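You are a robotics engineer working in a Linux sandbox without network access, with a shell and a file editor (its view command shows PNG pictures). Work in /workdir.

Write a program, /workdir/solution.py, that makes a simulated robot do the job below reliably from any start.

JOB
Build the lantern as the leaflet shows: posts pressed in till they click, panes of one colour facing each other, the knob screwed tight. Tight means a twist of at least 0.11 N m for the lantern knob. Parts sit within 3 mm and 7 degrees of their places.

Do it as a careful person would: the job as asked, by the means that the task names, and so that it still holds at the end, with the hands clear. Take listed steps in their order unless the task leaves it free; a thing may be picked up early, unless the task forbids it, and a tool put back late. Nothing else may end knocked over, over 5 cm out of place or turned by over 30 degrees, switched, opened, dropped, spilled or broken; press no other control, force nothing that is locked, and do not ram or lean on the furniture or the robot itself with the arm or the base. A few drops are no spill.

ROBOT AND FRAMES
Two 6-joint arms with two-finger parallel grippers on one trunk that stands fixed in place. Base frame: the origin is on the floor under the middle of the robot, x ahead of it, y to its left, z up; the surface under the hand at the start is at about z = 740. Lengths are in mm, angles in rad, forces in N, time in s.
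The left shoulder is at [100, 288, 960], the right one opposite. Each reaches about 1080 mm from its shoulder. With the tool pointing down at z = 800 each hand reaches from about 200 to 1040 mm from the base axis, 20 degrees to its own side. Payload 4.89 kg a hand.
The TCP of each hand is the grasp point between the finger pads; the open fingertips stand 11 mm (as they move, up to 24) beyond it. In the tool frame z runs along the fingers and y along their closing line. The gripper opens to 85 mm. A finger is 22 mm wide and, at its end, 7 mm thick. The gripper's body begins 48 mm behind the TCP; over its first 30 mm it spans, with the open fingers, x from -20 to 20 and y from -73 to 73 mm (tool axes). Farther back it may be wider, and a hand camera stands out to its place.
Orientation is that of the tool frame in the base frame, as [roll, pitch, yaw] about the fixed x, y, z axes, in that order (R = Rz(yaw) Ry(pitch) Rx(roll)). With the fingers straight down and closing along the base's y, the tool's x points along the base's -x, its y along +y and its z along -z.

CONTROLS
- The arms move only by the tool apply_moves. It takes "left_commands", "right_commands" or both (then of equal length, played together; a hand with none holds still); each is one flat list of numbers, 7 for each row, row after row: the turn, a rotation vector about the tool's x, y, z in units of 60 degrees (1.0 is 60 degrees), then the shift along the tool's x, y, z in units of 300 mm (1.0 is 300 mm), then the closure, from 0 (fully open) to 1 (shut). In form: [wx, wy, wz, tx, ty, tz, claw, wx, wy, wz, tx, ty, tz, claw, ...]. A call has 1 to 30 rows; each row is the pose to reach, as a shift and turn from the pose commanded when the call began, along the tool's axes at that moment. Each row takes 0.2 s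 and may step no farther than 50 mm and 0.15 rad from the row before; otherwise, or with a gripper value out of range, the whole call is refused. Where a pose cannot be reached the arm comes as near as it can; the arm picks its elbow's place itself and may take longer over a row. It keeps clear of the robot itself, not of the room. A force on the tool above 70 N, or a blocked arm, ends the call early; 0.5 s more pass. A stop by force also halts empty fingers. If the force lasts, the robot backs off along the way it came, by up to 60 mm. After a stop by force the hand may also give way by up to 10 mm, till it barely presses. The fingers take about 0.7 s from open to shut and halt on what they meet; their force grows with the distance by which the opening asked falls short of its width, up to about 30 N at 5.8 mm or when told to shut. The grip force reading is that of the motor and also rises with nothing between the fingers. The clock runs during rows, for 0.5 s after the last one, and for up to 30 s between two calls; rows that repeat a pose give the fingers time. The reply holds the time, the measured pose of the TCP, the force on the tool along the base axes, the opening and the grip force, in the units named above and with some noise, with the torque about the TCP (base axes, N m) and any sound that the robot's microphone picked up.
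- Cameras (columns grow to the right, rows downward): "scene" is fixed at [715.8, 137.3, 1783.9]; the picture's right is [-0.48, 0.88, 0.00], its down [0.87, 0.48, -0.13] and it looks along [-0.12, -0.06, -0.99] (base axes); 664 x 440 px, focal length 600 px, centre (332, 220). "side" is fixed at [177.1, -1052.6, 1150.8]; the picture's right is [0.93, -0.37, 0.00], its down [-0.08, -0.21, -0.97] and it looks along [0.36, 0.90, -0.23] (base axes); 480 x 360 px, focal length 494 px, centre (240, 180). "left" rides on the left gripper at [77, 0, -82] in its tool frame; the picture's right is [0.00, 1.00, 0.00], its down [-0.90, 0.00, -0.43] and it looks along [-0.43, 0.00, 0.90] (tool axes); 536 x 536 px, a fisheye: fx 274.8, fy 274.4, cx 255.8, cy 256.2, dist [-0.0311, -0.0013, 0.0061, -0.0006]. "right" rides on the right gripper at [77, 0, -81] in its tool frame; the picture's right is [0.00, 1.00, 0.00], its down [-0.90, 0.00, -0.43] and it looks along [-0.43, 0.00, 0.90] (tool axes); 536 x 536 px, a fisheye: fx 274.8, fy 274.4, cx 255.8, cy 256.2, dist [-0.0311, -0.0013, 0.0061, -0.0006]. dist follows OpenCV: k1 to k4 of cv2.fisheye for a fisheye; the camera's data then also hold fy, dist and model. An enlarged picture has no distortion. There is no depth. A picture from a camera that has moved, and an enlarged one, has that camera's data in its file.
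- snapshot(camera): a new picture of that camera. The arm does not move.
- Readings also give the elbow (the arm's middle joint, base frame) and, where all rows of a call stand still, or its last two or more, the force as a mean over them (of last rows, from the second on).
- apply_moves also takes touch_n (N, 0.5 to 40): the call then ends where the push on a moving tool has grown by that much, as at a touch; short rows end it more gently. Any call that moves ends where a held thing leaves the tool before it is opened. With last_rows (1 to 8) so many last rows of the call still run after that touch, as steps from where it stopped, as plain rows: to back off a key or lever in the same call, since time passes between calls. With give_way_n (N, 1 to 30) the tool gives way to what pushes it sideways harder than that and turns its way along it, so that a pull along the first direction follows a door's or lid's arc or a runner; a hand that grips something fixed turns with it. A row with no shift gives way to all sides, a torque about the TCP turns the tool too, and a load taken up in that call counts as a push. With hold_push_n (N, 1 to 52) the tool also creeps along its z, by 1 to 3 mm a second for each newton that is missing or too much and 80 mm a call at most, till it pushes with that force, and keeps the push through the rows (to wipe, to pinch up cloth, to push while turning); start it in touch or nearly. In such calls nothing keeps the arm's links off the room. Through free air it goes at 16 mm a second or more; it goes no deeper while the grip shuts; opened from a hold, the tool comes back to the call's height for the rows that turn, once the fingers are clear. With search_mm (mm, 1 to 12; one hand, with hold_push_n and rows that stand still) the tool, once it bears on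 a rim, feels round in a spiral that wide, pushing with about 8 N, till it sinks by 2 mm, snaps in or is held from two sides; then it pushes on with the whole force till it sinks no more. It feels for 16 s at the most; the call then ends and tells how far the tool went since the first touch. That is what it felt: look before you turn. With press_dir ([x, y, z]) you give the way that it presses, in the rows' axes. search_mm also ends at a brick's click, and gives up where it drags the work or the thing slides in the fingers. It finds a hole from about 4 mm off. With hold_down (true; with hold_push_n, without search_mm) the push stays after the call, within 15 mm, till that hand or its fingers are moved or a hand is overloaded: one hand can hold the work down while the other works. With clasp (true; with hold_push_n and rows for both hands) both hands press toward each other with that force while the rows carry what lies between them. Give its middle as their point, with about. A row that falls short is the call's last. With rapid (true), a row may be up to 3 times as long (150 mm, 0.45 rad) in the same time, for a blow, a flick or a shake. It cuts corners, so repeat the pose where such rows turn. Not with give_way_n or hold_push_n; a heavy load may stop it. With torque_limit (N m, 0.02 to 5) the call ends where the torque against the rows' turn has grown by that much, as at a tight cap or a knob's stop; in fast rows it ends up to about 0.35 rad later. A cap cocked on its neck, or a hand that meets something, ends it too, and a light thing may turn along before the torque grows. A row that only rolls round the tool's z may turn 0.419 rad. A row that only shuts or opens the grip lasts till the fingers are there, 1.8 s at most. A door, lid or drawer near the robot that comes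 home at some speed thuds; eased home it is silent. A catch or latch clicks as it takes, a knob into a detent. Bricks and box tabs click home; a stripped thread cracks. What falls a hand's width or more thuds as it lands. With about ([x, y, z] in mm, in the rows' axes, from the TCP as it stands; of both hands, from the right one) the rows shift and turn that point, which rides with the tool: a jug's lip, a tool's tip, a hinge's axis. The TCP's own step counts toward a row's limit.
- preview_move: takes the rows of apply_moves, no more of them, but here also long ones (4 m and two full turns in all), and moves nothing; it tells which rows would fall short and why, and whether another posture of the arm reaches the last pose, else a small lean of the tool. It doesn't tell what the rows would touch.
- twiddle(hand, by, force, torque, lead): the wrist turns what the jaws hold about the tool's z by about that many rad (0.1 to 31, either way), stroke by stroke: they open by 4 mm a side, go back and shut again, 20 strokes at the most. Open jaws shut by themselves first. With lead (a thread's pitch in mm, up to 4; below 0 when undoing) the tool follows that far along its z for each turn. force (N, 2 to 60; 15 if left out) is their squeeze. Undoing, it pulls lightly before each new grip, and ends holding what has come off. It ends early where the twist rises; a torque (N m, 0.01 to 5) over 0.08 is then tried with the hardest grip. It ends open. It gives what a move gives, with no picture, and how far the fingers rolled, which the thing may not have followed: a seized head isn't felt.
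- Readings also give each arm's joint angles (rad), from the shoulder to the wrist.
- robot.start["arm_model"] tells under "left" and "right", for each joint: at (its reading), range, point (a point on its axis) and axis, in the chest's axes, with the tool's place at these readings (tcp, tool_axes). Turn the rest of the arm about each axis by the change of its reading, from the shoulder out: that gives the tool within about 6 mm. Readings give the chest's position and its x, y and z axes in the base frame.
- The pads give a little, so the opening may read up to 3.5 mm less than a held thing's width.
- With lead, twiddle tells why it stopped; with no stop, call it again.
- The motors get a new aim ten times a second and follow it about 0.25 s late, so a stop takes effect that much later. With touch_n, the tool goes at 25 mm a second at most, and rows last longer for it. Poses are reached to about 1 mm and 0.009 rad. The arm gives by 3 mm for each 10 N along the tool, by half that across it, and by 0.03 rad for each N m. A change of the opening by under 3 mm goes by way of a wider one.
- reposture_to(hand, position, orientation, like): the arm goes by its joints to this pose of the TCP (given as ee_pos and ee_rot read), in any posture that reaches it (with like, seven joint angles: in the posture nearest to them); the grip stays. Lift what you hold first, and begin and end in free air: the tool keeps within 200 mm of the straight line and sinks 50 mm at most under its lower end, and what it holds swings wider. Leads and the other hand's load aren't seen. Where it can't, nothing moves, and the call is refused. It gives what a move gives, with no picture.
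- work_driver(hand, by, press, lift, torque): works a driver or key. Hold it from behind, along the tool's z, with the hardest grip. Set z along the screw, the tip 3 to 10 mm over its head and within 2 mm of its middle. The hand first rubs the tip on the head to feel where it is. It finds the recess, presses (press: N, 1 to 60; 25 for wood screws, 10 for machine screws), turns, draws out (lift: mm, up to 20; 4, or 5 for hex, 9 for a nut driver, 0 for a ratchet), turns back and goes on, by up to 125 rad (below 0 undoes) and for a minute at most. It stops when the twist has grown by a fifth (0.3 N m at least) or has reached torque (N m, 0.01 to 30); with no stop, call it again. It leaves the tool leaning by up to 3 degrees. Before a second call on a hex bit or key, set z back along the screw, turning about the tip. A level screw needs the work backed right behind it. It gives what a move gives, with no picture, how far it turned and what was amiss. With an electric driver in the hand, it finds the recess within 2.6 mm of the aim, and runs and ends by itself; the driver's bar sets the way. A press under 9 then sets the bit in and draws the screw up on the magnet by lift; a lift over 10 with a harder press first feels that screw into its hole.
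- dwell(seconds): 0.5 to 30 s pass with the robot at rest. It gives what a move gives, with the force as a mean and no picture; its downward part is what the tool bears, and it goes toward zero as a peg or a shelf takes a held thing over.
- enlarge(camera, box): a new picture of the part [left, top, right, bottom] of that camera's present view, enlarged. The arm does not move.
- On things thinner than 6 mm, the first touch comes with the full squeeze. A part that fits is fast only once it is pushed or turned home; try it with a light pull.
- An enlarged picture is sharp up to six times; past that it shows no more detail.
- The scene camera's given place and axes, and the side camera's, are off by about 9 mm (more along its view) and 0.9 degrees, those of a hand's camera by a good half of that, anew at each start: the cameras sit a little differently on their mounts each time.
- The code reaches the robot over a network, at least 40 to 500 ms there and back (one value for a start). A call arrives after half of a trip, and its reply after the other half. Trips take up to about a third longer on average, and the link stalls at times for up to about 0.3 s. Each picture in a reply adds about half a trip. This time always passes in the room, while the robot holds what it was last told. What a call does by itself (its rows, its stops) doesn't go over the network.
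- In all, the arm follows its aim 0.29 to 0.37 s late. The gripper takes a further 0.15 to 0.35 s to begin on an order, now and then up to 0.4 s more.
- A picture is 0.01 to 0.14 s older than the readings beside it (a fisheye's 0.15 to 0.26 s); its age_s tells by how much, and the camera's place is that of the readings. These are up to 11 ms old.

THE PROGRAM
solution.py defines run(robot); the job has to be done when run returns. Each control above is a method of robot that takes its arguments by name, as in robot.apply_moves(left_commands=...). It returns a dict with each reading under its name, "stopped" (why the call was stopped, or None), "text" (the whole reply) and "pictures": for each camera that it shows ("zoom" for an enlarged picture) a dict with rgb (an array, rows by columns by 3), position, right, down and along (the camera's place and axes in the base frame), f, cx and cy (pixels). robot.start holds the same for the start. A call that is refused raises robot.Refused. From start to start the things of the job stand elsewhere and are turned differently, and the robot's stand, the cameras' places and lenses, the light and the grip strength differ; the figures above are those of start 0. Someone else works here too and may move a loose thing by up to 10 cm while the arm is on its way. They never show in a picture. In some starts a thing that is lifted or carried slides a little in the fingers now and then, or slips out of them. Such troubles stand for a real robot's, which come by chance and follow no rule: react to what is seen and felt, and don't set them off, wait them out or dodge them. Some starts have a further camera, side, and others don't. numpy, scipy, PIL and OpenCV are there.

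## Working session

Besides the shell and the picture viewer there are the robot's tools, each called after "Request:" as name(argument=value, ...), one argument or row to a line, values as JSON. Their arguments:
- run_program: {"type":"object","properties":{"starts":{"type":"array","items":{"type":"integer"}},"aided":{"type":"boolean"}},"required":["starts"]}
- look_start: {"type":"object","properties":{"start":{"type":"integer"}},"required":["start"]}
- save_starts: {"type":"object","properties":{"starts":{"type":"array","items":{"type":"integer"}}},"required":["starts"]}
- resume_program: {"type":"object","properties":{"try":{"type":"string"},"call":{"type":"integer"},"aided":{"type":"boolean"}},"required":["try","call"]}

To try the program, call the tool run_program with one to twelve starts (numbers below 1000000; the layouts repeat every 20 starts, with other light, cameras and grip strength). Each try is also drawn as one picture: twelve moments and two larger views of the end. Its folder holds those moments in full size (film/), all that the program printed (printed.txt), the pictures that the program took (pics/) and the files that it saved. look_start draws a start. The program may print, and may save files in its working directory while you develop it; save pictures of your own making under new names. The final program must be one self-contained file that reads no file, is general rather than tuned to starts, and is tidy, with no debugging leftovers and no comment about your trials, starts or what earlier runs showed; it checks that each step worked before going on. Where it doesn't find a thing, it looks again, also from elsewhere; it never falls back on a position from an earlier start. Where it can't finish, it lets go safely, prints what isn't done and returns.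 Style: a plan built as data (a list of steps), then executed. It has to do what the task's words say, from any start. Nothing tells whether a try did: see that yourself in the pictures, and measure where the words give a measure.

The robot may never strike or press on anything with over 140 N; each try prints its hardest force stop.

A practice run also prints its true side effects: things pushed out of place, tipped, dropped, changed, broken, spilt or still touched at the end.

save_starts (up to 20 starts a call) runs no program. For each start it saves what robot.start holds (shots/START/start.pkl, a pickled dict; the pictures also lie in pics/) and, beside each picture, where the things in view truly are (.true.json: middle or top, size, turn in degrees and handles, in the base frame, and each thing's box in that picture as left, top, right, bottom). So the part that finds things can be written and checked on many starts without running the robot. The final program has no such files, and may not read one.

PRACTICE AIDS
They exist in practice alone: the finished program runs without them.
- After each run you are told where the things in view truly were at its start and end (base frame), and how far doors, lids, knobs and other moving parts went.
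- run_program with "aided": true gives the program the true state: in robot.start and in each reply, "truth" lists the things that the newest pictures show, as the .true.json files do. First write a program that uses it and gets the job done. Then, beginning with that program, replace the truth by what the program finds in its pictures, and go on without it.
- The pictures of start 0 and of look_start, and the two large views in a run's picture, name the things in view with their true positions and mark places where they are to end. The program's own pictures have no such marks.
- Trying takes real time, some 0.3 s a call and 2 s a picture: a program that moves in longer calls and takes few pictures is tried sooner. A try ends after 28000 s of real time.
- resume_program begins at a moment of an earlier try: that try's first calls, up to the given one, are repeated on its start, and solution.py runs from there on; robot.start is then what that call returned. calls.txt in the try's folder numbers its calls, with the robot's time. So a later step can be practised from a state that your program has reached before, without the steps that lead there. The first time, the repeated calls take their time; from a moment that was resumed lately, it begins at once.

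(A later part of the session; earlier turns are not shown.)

```bash
cd /workdir && cat src/a_geometry.py src/b_models.py
```

```text
"""Builds the candle lantern with the two hand cameras, touch and the microphone.

Each part is found by matching a model of its outline to the pictures. The hand looks before it grips,
measures how the part sits in the fingers, lowers it by touch and looks again to check the result.
Lengths are in mm, angles in rad, forces in N.
"""
import copy
from dataclasses import dataclass
from functools import lru_cache
from itertools import product

import cv2
import numpy as np
from scipy.ndimage import gaussian_filter1d, map_coordinates
from scipy.spatial import ConvexHull
from scipy.spatial.transform import Rotation

UP = np.array([0.0, 0.0, 1.0])
QUARTER = np.pi / 2
TABLE = 740.0   # height of the table top
HOVER = 50.0    # gap under a carried part, more than it can slide in the fingers
THREAD = 6.0    # how far the knob screws down its stud
PITCH = 1.0     # of that thread
TIGHT = 0.11    # the least twist that the knob needs, N m
REST = 5        # rows of standing still before a picture
TRIES = 4       # of each step
PAD = 13.0      # from the TCP on to the middle of the pads' front half
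APPROACH = 40.0  # the straight way along the fingers to a fallen part
WRIST = 242.0   # from the TCP back to the middle of the wrist
STRETCH = 795.0  # the most that an arm is extended, from shoulder to wrist
# x and sideways distance of a hand that looks over the table; they are used in pairs
LOOKOUTS = (((480, 70), (680, 240)), ((500, 260), (670, 50)), ((400, 170), (590, 150)))
# yaw, sideways offset and height of a hand that looks at the base to tune its camera
CALIBRATION_VIEWS = ((0, 0, 290), (0, 120, 200), (-1.3, 0, 190), (0, 0, 160), (1.3, 0, 220))


class Trouble(Exception):
    """Something did not go as planned."""


class Lost(Trouble):
    """A part is neither in the fingers nor known to stand anywhere."""

    def __init__(self, part, how):
        super().__init__(f"the {part.name} {how}")
        self.part = part


# ---------------------------------------------------------------- geometry

def turn(vector):
    return cv2.Rodrigues(np.array(vector, float))[0]


def turn_of(matrix):
    return Rotation.from_matrix(matrix).as_rotvec()


def spin(yaw):
    return turn([0, 0, yaw])


def pointing_down(yaw):
    return spin(yaw) @ np.diag([-1.0, 1.0, -1.0])


def nearest(angle, period, wanted=0.0):
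    """The angle nearest to the wanted one that differs from the given one by whole periods."""
    return wanted + (angle - wanted + period / 2) % period - period / 2


def apart(a, b):
    return float(np.hypot(a[0] - b[0], a[1] - b[1]))


class Pose:
    """A rigid placement: position p and rotation R."""

    def __init__(self, p=(0, 0, 0), R=None):
        self.p = np.array(p, float)
        self.R = np.eye(3) if R is None else R

    def __call__(self, points):
        return np.asarray(points, float) @ self.R.T + self.p

    def __mul__(self, other):
        return Pose(self(other.p), self.R @ other.R)

    def inverse(self):
        return Pose(-self.p @ self.R, self.R.T)

    def shifted(self, by):
        return Pose(self.p + by, self.R)

    def at_height(self, z):
        return Pose([self.p[0], self.p[1], z], self.R)

    def nudged(self, x, pivot=(0, 0, 0)):
        """Shifted by x[:3] and turned by x[3:] about the pivot, all in its own axes."""
        R = turn(x[3:6])
        return self * Pose(x[:3] + pivot - R @ pivot, R)

    @property
    def yaw(self):
        return float(np.arctan2(-self.R[0, 1], self.R[1, 1]))

    @property
    def tilt(self):
        return float(np.arccos(np.clip(self.R[2, 2], -1, 1)))


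def box(x, y, z):
    """Corners or grid points of a box; each argument is a half size or the values along that axis."""
    axes = ((-v, v) if np.isscalar(v) else v for v in (x, y, z))
    return np.stack(np.meshgrid(*axes, indexing="ij"), -1).reshape(-1, 3).astype(float)


def drum(radius, z):
    angles = np.arange(12) * np.pi / 6
    return np.array([[radius * np.cos(a), radius * np.sin(a), c] for a in angles for c in z])


# ---------------------------------------------------------------- outlines of the parts

# Colour measures from white-balanced red, green, blue and their sum: about 1 on the part, 0 around it.
TINTS = {
    "wood": lambda r, g, b, s: ((r - b) / s - 0.04) / 0.13,
    "brass": lambda r, g, b, s: ((g - b) / s - 0.11) / 0.12,
    "orange": lambda r, g, b, s: ((r - g) / s - 0.11) / 0.10,
    "rosy": lambda r, g, b, s: ((r - 1.6 * g + 0.6 * b) / s - 0.025) / 0.07,
    "green": lambda r, g, b, s: (g - r) / s / 0.12,
    "glass": lambda r, g, b, s: np.maximum(((r - g) / s - 0.11) / 0.07, (g - r) / s / 0.08),
    "dark": lambda r, g, b, s: (0.75 - 1.5 * r + 0.5 * b) / 0.4,
    "light": lambda r, g, b, s: (r + g) / 0.4,
}
# An edge shows only if the face beside it is seen at the right slant (sine of the viewing angle).
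TOP, FOOT, BACK = (-1.0, 0.12), (0.25, 1.0), (-1.0, 0.05)
STEEP, SHALLOW = (-0.707, 0.12), (-1.0, -0.707)


@dataclass
class Edge:
    """Points along an edge, with its direction and the way from the part to its surroundings."""
    points: np.ndarray
    along: np.ndarray
    outward: np.ndarray
    tint: str
    slant: tuple
    front: np.ndarray = None

    def placed(self, pose):
        front = None if self.front is None else pose.R @ self.front
        return Edge(pose(self.points), self.along @ pose.R.T, self.outward @ pose.R.T, self.tint, self.slant, front)


def line(a, b, outward, tint, slant, front=None):
    a, b = np.array(a, float), np.array(b, float)
    length = np.linalg.norm(b - a)
    count = max(4, int(length / 4))
    points = a + np.outer((np.arange(count) + 0.5) / count, b - a)
    return [Edge(points, np.tile((b - a) / length, (count, 1)), np.tile(np.array(outward, float), (count, 1)),
                 tint, slant, front)]


def circle(radius, z, tint, slant):
    angles = np.linspace(0, 2 * np.pi, max(20, int(2.5 * radius)), endpoint=False)
    outward = np.c_[np.cos(angles), np.sin(angles), 0 * angles]
    return [Edge(outward * radius + z * UP, np.cross(UP, outward), outward, tint, slant)]


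def rectangle(half_x, half_y, z, tint, slant, hole=False):
    edges = []
    for k, (out, span) in enumerate([(half_x, half_y), (half_y, half_x)] * 2):
        span -= min(0.25 * span, 2.0)
        side = line([out, -span, z], [out, span, z], [-1 if hole else 1, 0, 0], tint, slant)
        edges += placed(side, Pose(R=spin(k * QUARTER)))
    return edges


def uprights(half_x, half_y, low, high, tint):
    edges = []
    for x in (-1, 1):
        for y in (-1, 1):
            ends = [x * half_x, y * half_y, low], [x * half_x, y * half_y, high]
            edges += line(*ends, [x, 0, 0], tint, BACK, np.array([0.0, y, 0]))
            edges += line(*ends, [0, y, 0], tint, BACK, np.array([x, 0.0, 0]))
    return edges


def placed(edges, pose):
    return [edge.placed(pose) for edge in edges]


def block(half_x, half_y, low, high, tint, hole=False):
    return rectangle(half_x, half_y, high, tint, TOP, hole) + rectangle(half_x, half_y, low, tint, FOOT, hole)


def cylinder(radius, low, high, tint):
    return circle(radius, high, tint, TOP) + circle(radius, low, tint, FOOT)


def pin(low, high):
    return circle(3, low + 0.2, "brass", FOOT) + circle(3, high - 2.0, "brass", TOP)


def spots(radius, z, count=8):
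    angles = np.arange(count) * 2 * np.pi / count
    return np.c_[radius * np.cos(angles), radius * np.sin(angles), np.full(count, z)]


def silhouette(corners, tint):
    """The edges of a convex solid; each shows where one of its faces is turned to the camera and the other away."""
    hull, edges = ConvexHull(corners), []
    for face, neighbours, normal in zip(hull.simplices, hull.neighbors, hull.equations[:, :3]):
        for k, other in enumerate(hull.equations[neighbours, :3]):
            if normal @ other < 0.999:
                edges += line(*corners[np.delete(face, k)], normal, tint, BACK, other)
    return edges


def pane_outline(tint):
    edges = uprights(43.5, 1.5, 25, 95, tint)
    for side in (-1, 1):
        edges += line([-40, 1.5 * side, 98], [40, 1.5 * side, 98], [0, side, 0], tint, (-1.0, 0.3))
        for x, z, slant in ((43.5, 96, STEEP), (41.5, 98, SHALLOW)):
            edges += line([side * x, -0.7, z], [side * x, 0.7, z], [side, 0, 0], tint, slant)
    return edges


# ---------------------------------------------------------------- the parts

@dataclass(eq=False)
class Part:
    """A part in its own frame: the origin is the middle of its underside, z is up, the fingers close along y."""
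    name: str
    edges: list
    solid: np.ndarray
    period: float            # the least turn that maps it onto itself, 0 if it is round
    grip: float = 0.0        # height of the grasp point
    width: float = 0.0       # between the shut fingers
    opening: float = 0.0     # of the fingers on the way in and out
    entry: float = 0.0       # how deep it goes into its seat
    push: float = 6.0        # force with which it is seated
    bar: float = 0.0         # sideways offset of the grasp point
    swivel: float = 0.004    # how far it may turn between the fingers
    rack: "Part" = None      # where it stands at the start, if not on the table
    foot: float = 0.0        # height of its underside in that rack
    lean: float = 0.0        # how far it may lean there
    slack: float = 2.0       # how far above its place it may seem to be when it is home
    held_edges: list = None  # what the camera sees of it in the fingers, if not its outline
    clicks: bool = False
    patches: tuple = ()      # (points, colour measure, its value there), to tell it from similar outlines

    @property
    def height(self):
        return self.solid[:, 2].max()

    @property
    def turns(self):
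        """Turns about its axis that map it onto itself."""
        return np.arange(0, 6.28, self.period or np.pi / 6)

    @property
    def middle(self):
        return self.height / 2 * UP

    @property
    def seen_edge_on(self):
        return self.held_edges == []


SLOTS = (-69, -23, 23, 69)
BASE = Part("base", rectangle(64.9, 64.9, 25.7, "wood", TOP) + cylinder(29, 25.7, 31, "dark"),
            box(65, 65, (0, 26)), QUARTER, patches=[(spots(14, 26), "wood", 1), (spots(45, 26, 4), "wood", 1)])
POST_RACK = Part("post holder", block(90, 22, 0, 7, "wood"), box(90, 22, (0, 17)), np.pi,
                 patches=[([[x, 0, z] for x in SLOTS for z in (30, 60, 90)], "dark", 1)])
PANE_RACK = Part("pane holder", block(90, 52, 0, 25, "wood"), box(90, 52, (0, 25)), np.pi,
                 patches=[([[x, y, 70] for x in SLOTS for y in (-25, 0, 25)], "glass", 1)])
SLOT_RIMS = {rack: [edge for x in SLOTS for edge in placed(rectangle(*size, "dark", (-1.0, 1.0)), Pose([x, 0, 0]))]
             for rack, size in ((POST_RACK, (5.7, 5.7, 17)), (PANE_RACK, (2, 44, 25)))}
DISH = Part("dish", cylinder(24.8, 0.3, 16, "brass"), drum(25, (0, 16)), 0,
            grip=27, width=50, opening=66, entry=5, push=5, patches=[(spots(14, 10), "brass", 1)])
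CANDLE = Part("candle", circle(20, 48.5, "brass", STEEP) + circle(18.5, 50, "brass", SHALLOW)
              + circle(20, 0.5, "brass", FOOT), drum(20, (0, 59)), 0,
              grip=38, width=40, opening=58, entry=12, push=5, slack=4, patches=[(spots(12, 50), "brass", 1)])
CANDLE.held_edges = CANDLE.edges + circle(20, 0.5, "light", FOOT)
POST = Part("post", uprights(8, 8, 12, 106, "dark") + rectangle(8, 8, 10, "dark", FOOT) + pin(110, 119),
            box(8, 8, (0, 119)), QUARTER,
            grip=76, width=16, opening=34, entry=10, push=15, rack=POST_RACK, foot=7, clicks=True)
ORANGE, GREEN = (Part(f"{tint} pane", pane_outline(tint), box(43.5, 1.5, (0, 98)), np.pi,
                      grip=68, width=3, opening=20, entry=100, push=8, rack=PANE_RACK, foot=5, lean=0.03,
                      slack=55, held_edges=[]) for tint in ("orange", "green"))
FRAME = Part("frame", block(65, 65, 0, 13, "wood") + block(30.5, 30.5, 0, 13, "wood", hole=True),
             box(65, 65, (0, 13)), QUARTER,
             grip=24.5, width=34.3, opening=52, entry=9, push=8, bar=47.75,
             patches=[(spots(12, 6), "wood", 0), (spots(48, 13, 4), "wood", 1)])
HOOD = Part("hood", block(42, 42, 8, 11, "dark") + pin(46, 58), np.r_[box(42, 42, (0, 11)), drum(16, (46, 58))],
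            QUARTER, grip=52, width=32, opening=50, entry=8, push=8, swivel=0.08, patches=[(spots(30, 14), "dark", 1)])
KNOB = Part("knob", circle(13.5, 24, "brass", TOP) + circle(9, 0.5, "brass", (0.5, 1.0))
            + circle(13.5, 12.5, "brass", (0.25, 0.45)), drum(13.5, (0, 28)), 0,
            grip=32.5, width=27, opening=45, entry=2, push=4, slack=1.5, patches=[(spots(7, 20), "brass", 1)])
LOOSE_PARTS = (DISH, CANDLE, POST, ORANGE, GREEN, FRAME, HOOD, KNOB)
KINDS = (FRAME, HOOD, POST_RACK, PANE_RACK, CANDLE, DISH, KNOB)  # what lies on the table, the plainest to see first


@dataclass
class Tumble:
    """How to recognise and take a part that has fallen over."""
    edges: list     # its outline from any side
    patches: list
    lies: list      # (turn about x, turn about y, height of its middle) in which it may come to rest
    holds: list     # (x, z, the tool's lean about y) for the middle of the pads
    openings: list  # (opening of the fingers, angle by which the lower one first lifts the part)
    alike: list     # the parts that have its colour


TUMBLES = {
    POST: Tumble(silhouette(box(8, 8, (10, 109)), "dark"),
                 [(box([0], [0], range(4, 106, 8)), "dark", 1), (box([0], [0], (114, 116)), "brass", 1)],
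                 [(0, 0, 63), (0, 0.25, 66), (0, 1.3, 24), (0, 1.57, 8), (0, 1.57, 32), (0, 1.85, 24)],
                 [(x, z, lean) for z in (25, 45, 70, 95) for x, lean in ((0, 0), (0, 0.8), (10, 0.8), (6, 0.95), (6, 1.57))],
                 [(32, 0), (23, 0)], [POST, HOOD]),
    CANDLE: Tumble(silhouette(drum(20.3, (0.5, 49.5)), "brass"),
                   [(box(8, 8, (10, 40)), "brass", 1), (box([0], [0], [56]), "brass", 0)],
                   [(0, 0, 29.5), (0, 1.57, 20)], [(0, 32, 0.8), (0, 28, 1.57)], [(58, 0)], [DISH, KNOB]),
    KNOB: Tumble(silhouette(drum(13.7, (13, 24)), "brass") + silhouette(drum(9.2, (0, 10)), "brass")
                 + silhouette(drum(3.2, (0, 0.5)), "dark"), [(box(4, 4, (5, 22)), "brass", 1)],
                 [(0, 0, 14), (0, 1.57, 13.5), (0, 3.14, 14)], [(5, 19, 0.8), (0, 18, 1.57), (5, 10, 2.36)],
                 [(43, 0)], [DISH, CANDLE]),
}
for pane, tint in ((ORANGE, "rosy"), (GREEN, "green")):
    TUMBLES[pane] = Tumble(
        silhouette(pane.solid, tint), [(box((-33, 0, 33), [0], (30, 60, 90)), tint, 1)],
        [(0, 0, 54), (0, 0.24, 63), (0.27, 0, 70), (0.54, 0, 65), (1.05, 0, 50), (1.25, 0, 17), (1.57, 0, 26)],
        [(0, 80, 0), (0, 88, 0), *product((38, 42), (32, 35, 55), (0.65, 0.8)),
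         *product([33], range(14, 85, 4), [1.57])],
        [(12, 0), (32, 0.6)], [pane])
```

```bash
cd /workdir && cat src/c_vision.py src/d_hand.py
```

```text
# ---------------------------------------------------------------- vision

def camera_pose(picture):
    u, _, v = np.linalg.svd(np.array([picture[key] for key in ("right", "down", "along")]).T)
    return Pose(picture["position"], u @ v)


def pixels(lens, points):
    """Pixel coordinates of points given in the camera's frame."""
    x, y, z = np.moveaxis(points, -1, 0)
    if lens.get("dist") is None:
        scale = 1 / np.maximum(z, 1.0)
    else:
        radius = np.hypot(x, y) + 1e-9
        angle = np.arctan2(radius, z)
        scale = angle * (1 + sum(k * angle ** (2 * i + 2) for i, k in enumerate(lens["dist"]))) / radius
    return np.stack([lens["cx"] + lens["f"] * x * scale, lens["cy"] + lens.get("fy", lens["f"]) * y * scale], -1)


class View:
    """A picture with the camera's pose, its colour measures and the regions that are hidden."""

    def __init__(self, picture, camera, white):
        self.lens, self.camera = picture, camera
        self.rgb = (picture["rgb"] / white).astype(np.float32)
        self.clear = np.zeros(self.rgb.shape[:2], np.uint8)
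        self.clear[3:-3, 3:-3] = 1
        if picture.get("dist") is not None:
            rows, columns = np.indices(self.clear.shape)
            self.clear[np.hypot(columns - picture["cx"], rows - picture["cy"]) > 280] = 0
        self.tints = {}

    def tint(self, name):
        if name not in self.tints:
            r, g, b = cv2.split(cv2.GaussianBlur(self.rgb, (0, 0), 0.6))
            self.tints[name] = TINTS[name](r, g, b, r + g + b + 0.2)
        return self.tints[name]

    def project(self, points):
        return pixels(self.lens, self.camera.inverse()(points))

    def without(self, solids):
        """The same view with the regions covered by these convex solids (world points) marked hidden."""
        view = copy.copy(self)
        view.clear = self.clear.copy()
        for corners in solids:
            hull = cv2.convexHull(np.clip(self.project(corners), -9000, 9000).astype(np.int32))
            cv2.fillConvexPoly(view.clear, hull, 0)
        return view

    def shows(self, uv):
        return map_coordinates(self.clear, [uv[..., 1], uv[..., 0]], order=0) > 0

    def sample(self, tint, points):
        """The colour measure, between 0 and 1, at those of the world points that are in view."""
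        uv = self.project(points)
        return np.clip(map_coordinates(self.tint(tint), uv[self.shows(uv)].T[::-1], order=1), 0, 1)

    def flat(self, image, xs, ys, z):
        """The image resampled on a level grid at height z, and where that grid is in view."""
        uv = self.project(np.stack([*np.meshgrid(xs, ys, indexing="ij"), np.full((len(xs), len(ys)), z)], -1))
        uv = uv.astype(np.float32)
        return cv2.remap(image, uv, None, cv2.INTER_LINEAR), cv2.remap(self.clear, uv, None, cv2.INTER_NEAREST)


def candidates(views, edges, centre, radius, yaws, cell, count=3):
    """The likeliest upright poses of an outline within the radius round the centre, best first."""
    pad = int(max(np.hypot(*edge.points[:, :2].T).max() for edge in edges) / cell) + 4
    steps = np.arange(-int(radius / cell) - pad, int(radius / cell) + pad + 1) * cell
    xs, ys, size = centre[0] + steps, centre[1] + steps, len(steps) - 2 * pad
    slopes, scores = {}, np.zeros((len(yaws), size, size), np.float32)
    for edge in edges:
        for point, outward in list(zip(edge.points, edge.outward))[::2]:
            key = edge.tint, round(point[2] / cell)
            if key not in slopes:
                levels = [view.flat(np.clip(view.tint(edge.tint), 0, 1), xs, ys, centre[2] + point[2]) for view in views]
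                slopes[key] = -sum(np.array(np.gradient(cv2.GaussianBlur(level, (0, 0), 1.0))) * seen
                                   for level, seen in levels)
            for score, yaw in zip(scores, yaws):
                c, s = np.cos(yaw), np.sin(yaw)
                i, j = (pad + round(v / cell) for v in (c * point[0] - s * point[1], s * point[0] + c * point[1]))
                for slope, share in zip(slopes[key], (c * outward[0] - s * outward[1], s * outward[0] + c * outward[1])):
                    score += np.float32(share) * slope[i:i + size, j:j + size]
    best, found = scores.max(0), []
    for _ in range(count):
        i, j = np.unravel_index(best.argmax(), best.shape)
        found.append(Pose([xs[pad + i], ys[pad + j], centre[2]], spin(yaws[scores[:, i, j].argmax()])))
        cv2.circle(best, (int(j), int(i)), 6, -1.0, -1)
    return found


def match(view, edges, pose, reach):
    """Looks across each visible edge point for the colour step; pose is the part's in the camera's frame.

    Gives the points, the steps' pixels, the normals in mm per pixel, and the steps' strengths.
    """
    eye, rows = pose.inverse().p, [(np.zeros((0, 3)), np.zeros((0, 2)), np.zeros((0, 2)), np.zeros(0))]
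    for tint in sorted({edge.tint for edge in edges}):
        shown = []
        for edge in (edge for edge in edges if edge.tint == tint):
            ray = eye - edge.points
            slant = (ray * edge.outward).sum(1) / np.linalg.norm(ray, axis=1)
            keep = (slant > edge.slant[0]) & (slant < edge.slant[1]) & (edge.front is None or ray @ edge.front > 0)
            shown.append(np.stack([edge.points, edge.along, edge.outward], 1)[keep])
        points, along, outward = np.concatenate(shown).transpose(1, 0, 2)
        uv = pixels(view.lens, pose(points))
        tangent = pixels(view.lens, pose(points + 0.1 * along)) - uv
        tangent /= np.linalg.norm(tangent, axis=1, keepdims=True)
        normal = tangent[:, ::-1] * [1, -1]
        normal *= np.sign(((pixels(view.lens, pose(points + 0.1 * outward)) - uv) * normal).sum(1))[:, None]
        keep = view.shows(uv - 3 * normal) & view.shows(uv + 3 * normal)
        if not keep.any():
            continue
        points, uv, tangent, normal = points[keep], uv[keep], tangent[keep], normal[keep]
        scale = np.linalg.norm(eye - points, axis=1) / view.lens["f"]
        if view.lens.get("dist") is None:
            scale *= pose(points)[:, 2] / np.linalg.norm(eye - points, axis=1)
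        span = np.maximum(reach / scale, 2.0)[:, None]
        offsets = np.arange(-int(span.max()) - 5, int(span.max()) + 5.1, 0.5)
        spots = uv[:, None, None] + offsets[:, None, None] * normal[:, None, None] \
            + np.arange(-1.5, 2)[:, None] * tangent[:, None, None]
        profile = map_coordinates(view.tint(tint), [spots[..., 1], spots[..., 0]], order=1, mode="nearest").mean(2)
        drop = -9 * gaussian_filter1d(profile, 2.0, axis=1, order=1)
        peaks = (drop >= np.roll(drop, 1, 1)) & (drop >= np.roll(drop, -1, 1)) & (abs(offsets) <= span)
        merit = np.where(peaks, np.minimum(drop, 1.5) * (1 - 0.5 * (offsets / span) ** 2), 0)
        each, i = np.arange(len(uv)), np.clip(merit.argmax(1), 1, len(offsets) - 2)
        before, peak, after = drop[each, i - 1], drop[each, i], drop[each, i + 1]
        offset = offsets[i] + np.clip(0.25 * (before - after) / np.minimum(before - 2 * peak + after, -1e-6), -0.5, 0.5)
        strength = np.clip((peak - 0.1) / 0.3, 0, 1) * (merit[each, i] > 0)
        rows.append((points, uv + offset[:, None] * normal, normal * scale[:, None], strength))
    return [np.concatenate(column) for column in zip(*rows)]


def adjust(sights, poses_for, spread, reach):
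    """Finds the numbers x, expected near 0 with the given spread, that lay the edges on the pictures.

    Each sight is a view with edges; poses_for(x) gives the pose of the edges in each view's camera frame.
    Also gives the share of the edge points that agree.
    """
    spread = np.array(spread, float)
    x, free, agreement = np.zeros(len(spread)), np.flatnonzero(spread), 0.0
    for span in (reach, max(reach / 2, 1.0), max(reach / 4, 1.0), 1.0):
        matches = [match(view, edges, pose, span) for (view, edges), pose in zip(sights, poses_for(x))]

        def misses(x):
            return np.concatenate([((pixels(view.lens, pose(points)) - spots) * normals).sum(1) for
                                   (view, _), pose, (points, spots, normals, _) in zip(sights, poses_for(x), matches)])

        strength = np.concatenate([m[3] for m in matches])
        pixel = np.concatenate([np.linalg.norm(m[2], axis=1) for m in matches])
        start, miss = x.copy(), misses(x)
        slope = np.array([(misses(x + 1e-3 * spread * (np.arange(len(x)) == k)) - miss) / 1e-3 for k in free]).T
        for width in (span, span / 2, span / 3, span / 4):
            left = miss + slope @ ((x - start)[free] / spread[free])
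            weight = strength / (1 + (left / np.maximum(width, 0.5 * pixel)) ** 2) ** 2 / 0.3 ** 2
            step = np.linalg.solve(slope.T * weight @ slope + np.eye(len(free)),
                                   -slope.T @ (weight * left) - x[free] / spread[free])
            x[free] += step * spread[free]
        agreement = (strength * np.exp(-0.5 * (misses(x) / np.maximum(0.4, 0.7 * pixel)) ** 2)).sum() / max(len(miss), 12)
    return x, float(agreement)


def fit(sights, guess, spread, reach=4.0, pivot=(0, 0, 0)):
    """The pose near the guess that fits the sights, and the share of the outline that agrees."""
    seen = [view.camera.inverse() * guess for view, _ in sights]
    x, agreement = adjust(sights, lambda x: [pose.nudged(x, pivot) for pose in seen], spread, reach)
    return guess.nudged(x, pivot), agreement


def colour_share(views, part, pose):
    """How well the part's patches show their colours if it has this pose, from 0 to 1."""
    shares = [np.concatenate([view.sample(tint, pose(points)) for view in views]) - wanted
              for points, tint, wanted in part.patches]
    return float(np.prod([min(1.0, 1.2 - abs(share.mean())) if len(share) else 0.7 for share in shares]))


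def search(views, part, guess, radius, cell, any_turn=False, count=3):
    """Upright poses of the part round the guess, each with how well it explains the views, best first."""
    if not part.period:
        turns = np.zeros(1)
    elif any_turn:
        turns = np.arange(-part.period / 2, part.period / 2, 0.07)
    else:
        turns = np.zeros(1) if part is POST else np.arange(-3, 4) * 0.04
    spread, found = [4, 4, 0, part.lean, 0, 0.05 if len(turns) > 1 else 0], []
    for view in views:
        for pose in candidates([view], part.edges, guess.p, radius, guess.yaw + turns, cell, count):
            if all(apart(pose.p, other.p) > cell for other, _ in found):
                pose, agreement = fit([(each, part.edges) for each in views], pose, spread, 2 + cell)
                found.append((pose, agreement * colour_share(views, part, pose)))
    return sorted(found, key=lambda result: -result[1])


def search_fallen(views, part, centre, radius, known):
    """Poses of the part round the centre, standing or fallen, each with how well it explains the views, best first.

    The known solids are not mistaken for it.
    """
    tumble, masked, found = TUMBLES[part], [view.without(known) for view in views], []
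    spread = [6, 6, 6, 0.12, 0.12, 0.12] if part.rack else [6, 6, 0, 0, 0, 0.2]
    shifts = box(range(-12, 13, 4), range(-6, 7, 3), [0]) if part is POST else np.zeros((1, 3))
    for roll, pitch, height in tumble.lies:
        lie = Pose(R=turn([roll, pitch, 0])) * Pose(-part.middle)
        edges = placed(tumble.edges, lie)
        for spot, yaw in product(candidates(masked, edges, [*centre[:2], TABLE + height], radius,
                                            np.arange(0, 6.28, 0.1), 3.0, 4), (0, np.pi)[:1 + (pitch > 1)]):
            pose = spot * Pose(max(shifts, key=lambda shift: colour_share(views, tumble, spot * Pose(shift, spin(yaw)) * lie)
                                   - 0.005 * np.linalg.norm(shift)), spin(yaw))
            for reach in (8, 3):
                pose, agreement = fit([(view, edges) for view in views], pose, spread, reach)
            found.append((pose * lie, agreement * colour_share(views, tumble, pose * lie)))
    return sorted(found, key=lambda result: -result[1])


# ---------------------------------------------------------------- one arm with its camera

def gripper_solids(width):
    """Convex pieces of the gripper in the tool frame: first those that its camera sees, then the others."""
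    tip = np.sqrt(57.15 ** 2 - (width / 2 - 5) ** 2) - 33.15
    seen = [box(20, 20, (-70, -47))]
    for side in (-1, 1):
        inner = side * width / 2
        seen.append(box(12, (inner, inner + side * 10), (tip + 1, tip - 40)))
        seen.append(np.r_[box(15, (inner + side * 4, inner + side * 26), (tip - 38, tip - 50)),
                          box(20, (side * 8, side * (56 + 0.2 * width)), (-65, -80))])
    return seen, [box((-54, -20), 13, (-82, -120)), box((65, 98), 13, (-79, -115)), drum(39, (-100, -200)),
                  drum(65, (-200, -300))]


@lru_cache
def gripper_faces(width):
    return [np.unique(ConvexHull(solid).equations.round(4), axis=0) for solids in gripper_solids(width) for solid in solids]


def clearance(tool, opening, obstacles):
    """The least gap between the gripper in this pose and the points of obstacles."""
    points = tool.inverse()(obstacles)
    points = points[np.hypot(points[:, 0], points[:, 1]) < 130]
    return min(float((points @ faces[:, :3].T + faces[:, 3]).max(1).min(initial=99.0)) for faces in gripper_faces(opening))


class Hand:
    def __init__(self, robot, side):
        self.robot, self.side, self.sign = robot, side, 1 if side == "left" else -1
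        self.sounds = ""
        self.read(robot.start)
        self.start = self.tool.p
        self.shoulder = np.add(robot.start["chest position"], robot.start["arm_model"][side]["point"][0])
        self.aim, self.doubt, self.opening = self.tool, np.full(3, 0.5), 85.0
        self.lens = robot.start["pictures"][side]
        self.mount = self.tool.inverse() * camera_pose(self.lens)
        self.correction = Pose()
        first = View(self.lens, camera_pose(self.lens), 1.0)
        colours, seen = first.flat(first.rgb, np.arange(330, 760, 8.0), np.arange(-450, 450, 8.0), TABLE)
        colours = colours[seen > 0]
        self.white = np.median(colours[colours.sum(1) > 0.8 * np.median(colours.sum(1))], axis=0)
        self.load, self.hold, self.source = None, None, None  # the part held, its pose in the tool, where it was

    def read(self, reply):
        def reading(name):
            return np.array(reply[f"{self.side}_{name}"], float)

        self.tool = Pose(reading("ee_pos"), Rotation.from_euler("xyz", reading("ee_rot")).as_matrix())
        self.width, self.torque = float(reading("gripper_width")), reading("ft_torque")
        self.wrist = self.sign * reading("joint angles")[-1]
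        self.stopped, self.text = reply.get("stopped"), reply.get("text", "")
        self.sounds += "".join(row for row in self.text.splitlines() if row.startswith("heard"))

    def play(self, poses, **options):
        """Runs one call through the poses and keeps track of the commanded pose, to which rows refer."""
        back, rows = self.aim.inverse(), []
        for pose in poses:
            step = back * pose
            rows += [*turn_of(step.R) / (np.pi / 3), *step.p / 300, 1 - self.opening / 85]
        path = [self.aim, *poses]
        self.read(self.robot.apply_moves(**{f"{self.side}_commands": [float(v) for v in rows]}, **options))
        end = poses[-1]
        if self.stopped or "hold_push_n" in options or np.linalg.norm(self.tool.p - end.p) > 6:
            self.resume(min(path[::-1], key=lambda pose: apart(pose.p, self.tool.p)))
        elif np.linalg.norm(end.p - self.aim.p) > 3:
            gain = self.doubt / (self.doubt + (0.25 if "touch_n" in options else 3.0))
            self.aim = Pose(end.p + gain * (self.tool.p - end.p), end.R @ turn(0.1 * turn_of(end.R.T @ self.tool.R)))
            self.doubt = (1 - gain) * self.doubt + 0.02
        else:
            self.aim = end

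    def resume(self, expected):
        """After a call that ended by itself, takes the commanded pose from the expected and the measured one."""
        if apart(expected.p, self.tool.p) < 3 and np.linalg.norm(turn_of(expected.R.T @ self.tool.R)) < 0.03:
            self.aim, self.doubt = expected.at_height(self.tool.p[2]), self.doubt + [0.1, 0.1, 4.0]
        else:
            self.aim, self.doubt = self.tool, np.full(3, 4.0)

    def follow(self, legs, rest=0, **options):
        """Moves straight through each (pose, mm per row) in turn, then rests for so many rows."""
        poses, here = [], self.aim
        for goal, step in legs:
            swing = goal.yaw - here.yaw
            lean = turn_of((spin(swing) @ here.R).T @ goal.R)
            count = int(max(np.linalg.norm(goal.p - here.p) / step, (abs(swing) + np.linalg.norm(lean)) / 0.13)) + 1
            poses += [Pose(here.p + (goal.p - here.p) * t, spin(swing * t) @ here.R @ turn(lean * t))
                      for t in np.arange(1, count + 1) / count]
            here = goal
        poses += [here] * rest
        while poses:
            size = len(poses) if len(poses) <= 30 else min(30, len(poses) - rest - 1)
            if np.linalg.norm(poses[0].p - self.aim.p) > 49.5:
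                raise Trouble(f"the {self.side} hand fell short of its path")
            self.play(poses[:size], **options)
            poses = [] if self.stopped else poses[size:]
        if self.load and self.width < max(1.2, self.load.width - 5):
            part, self.load = self.load, None
            raise Lost(part, "slipped out of the fingers")
        if self.stopped and not options:
            raise Trouble(f"the {self.side} hand was stopped on its way")

    def feel(self, goal, force, rest=0):
        """Moves slowly to the goal; tells whether it touched something on the way."""
        self.follow([(goal, 5.0)], rest, touch_n=force)
        return bool(self.stopped)

    def grip(self, opening):
        self.opening = opening
        self.play([self.aim])

    def close_on(self, part, hold, source):
        opening = self.opening
        self.grip(0)
        if not max(1.2, part.width - 4) < self.width < part.width + 2.5:
            self.grip(opening)
            raise Trouble(f"the fingers did not close on the {part.name}")
        self.load, self.hold, self.source = part, hold, source

    def roll(self, angle, step, **options):
        """Turns the tool about its own axis, clockwise as seen from behind."""
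        count = int(abs(angle) / step) + 1
        self.play([self.aim * Pose(R=spin(angle * k / count)) for k in range(1, count + 1)], **options)

    def twist(self):
        """The torque that the wrist bears about the vertical, as a mean of some readings."""
        torques = []
        for _ in range(5):
            self.read(self.robot.dwell(seconds=0.5))
            torques.append(self.torque[2])
        return float(np.mean(torques))

    def look(self, points=None):
        """A view of these world points, enlarged, or else the camera's whole picture."""
        for _ in range(3):
            expected = self.tool * self.mount
            if points is None:
                picture = self.robot.snapshot(camera=self.side)["pictures"][self.side]
            else:
                uv = np.clip(pixels(self.lens, (expected * self.correction).inverse()(points)), 0, 536)
                size = np.clip(np.ptp(uv, axis=0).max(), 60, 400)
                corner = np.clip((uv.min(0) + uv.max(0) - size) / 2, 0, 536 - size)
                window = [int(v) for v in (*corner, *(corner + size))]
                picture = self.robot.enlarge(camera=self.side, box=window)["pictures"]["zoom"]
            camera = camera_pose(picture)
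            self.tool = camera * self.mount.inverse()
            if np.linalg.norm(camera.p - expected.p) < 0.35:
                break
        view = View(picture, camera * self.correction, self.white)
        return view.without([self.tool(solid) for solid in gripper_solids(self.width)[0]])

    def stretch(self, tool):
        """How far the arm is extended with the tool in this pose."""
        wrist = tool([0, 0, -WRIST]) - self.shoulder
        return float(np.hypot(np.sqrt(max(wrist[:2] @ wrist[:2] - 134 ** 2, 0)) - 100, wrist[2]))

    def wrist_joints(self, tool):
        """The middles of the wrist's joints with the tool in this pose; the last is the end of the forearm."""
        wrist = tool([0, 0, -WRIST])
        pan = np.arctan2(*(wrist - self.shoulder)[1::-1]) + self.sign * np.arcsin(min(1, 134 / apart(wrist, self.shoulder)))
        left = spin(pan)[:, 1]
        link = np.cross(tool.R[:, 2], left)
        bend = wrist - 100 * link / np.linalg.norm(link)
        return np.array([wrist, bend, bend + 127 * self.sign * left])

    def within_reach(self, tool):
        """This pose, drawn level toward the shoulder as far as needed."""
        while self.stretch(tool) > STRETCH:
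            tool = tool.shifted(0.01 * (self.shoulder - tool.p) * [1, 1, 0])
        return tool

    def easy_yaw(self, point):
        return 0.4 * np.arctan2(point[1] - self.shoulder[1], point[0] - self.shoulder[0])
```

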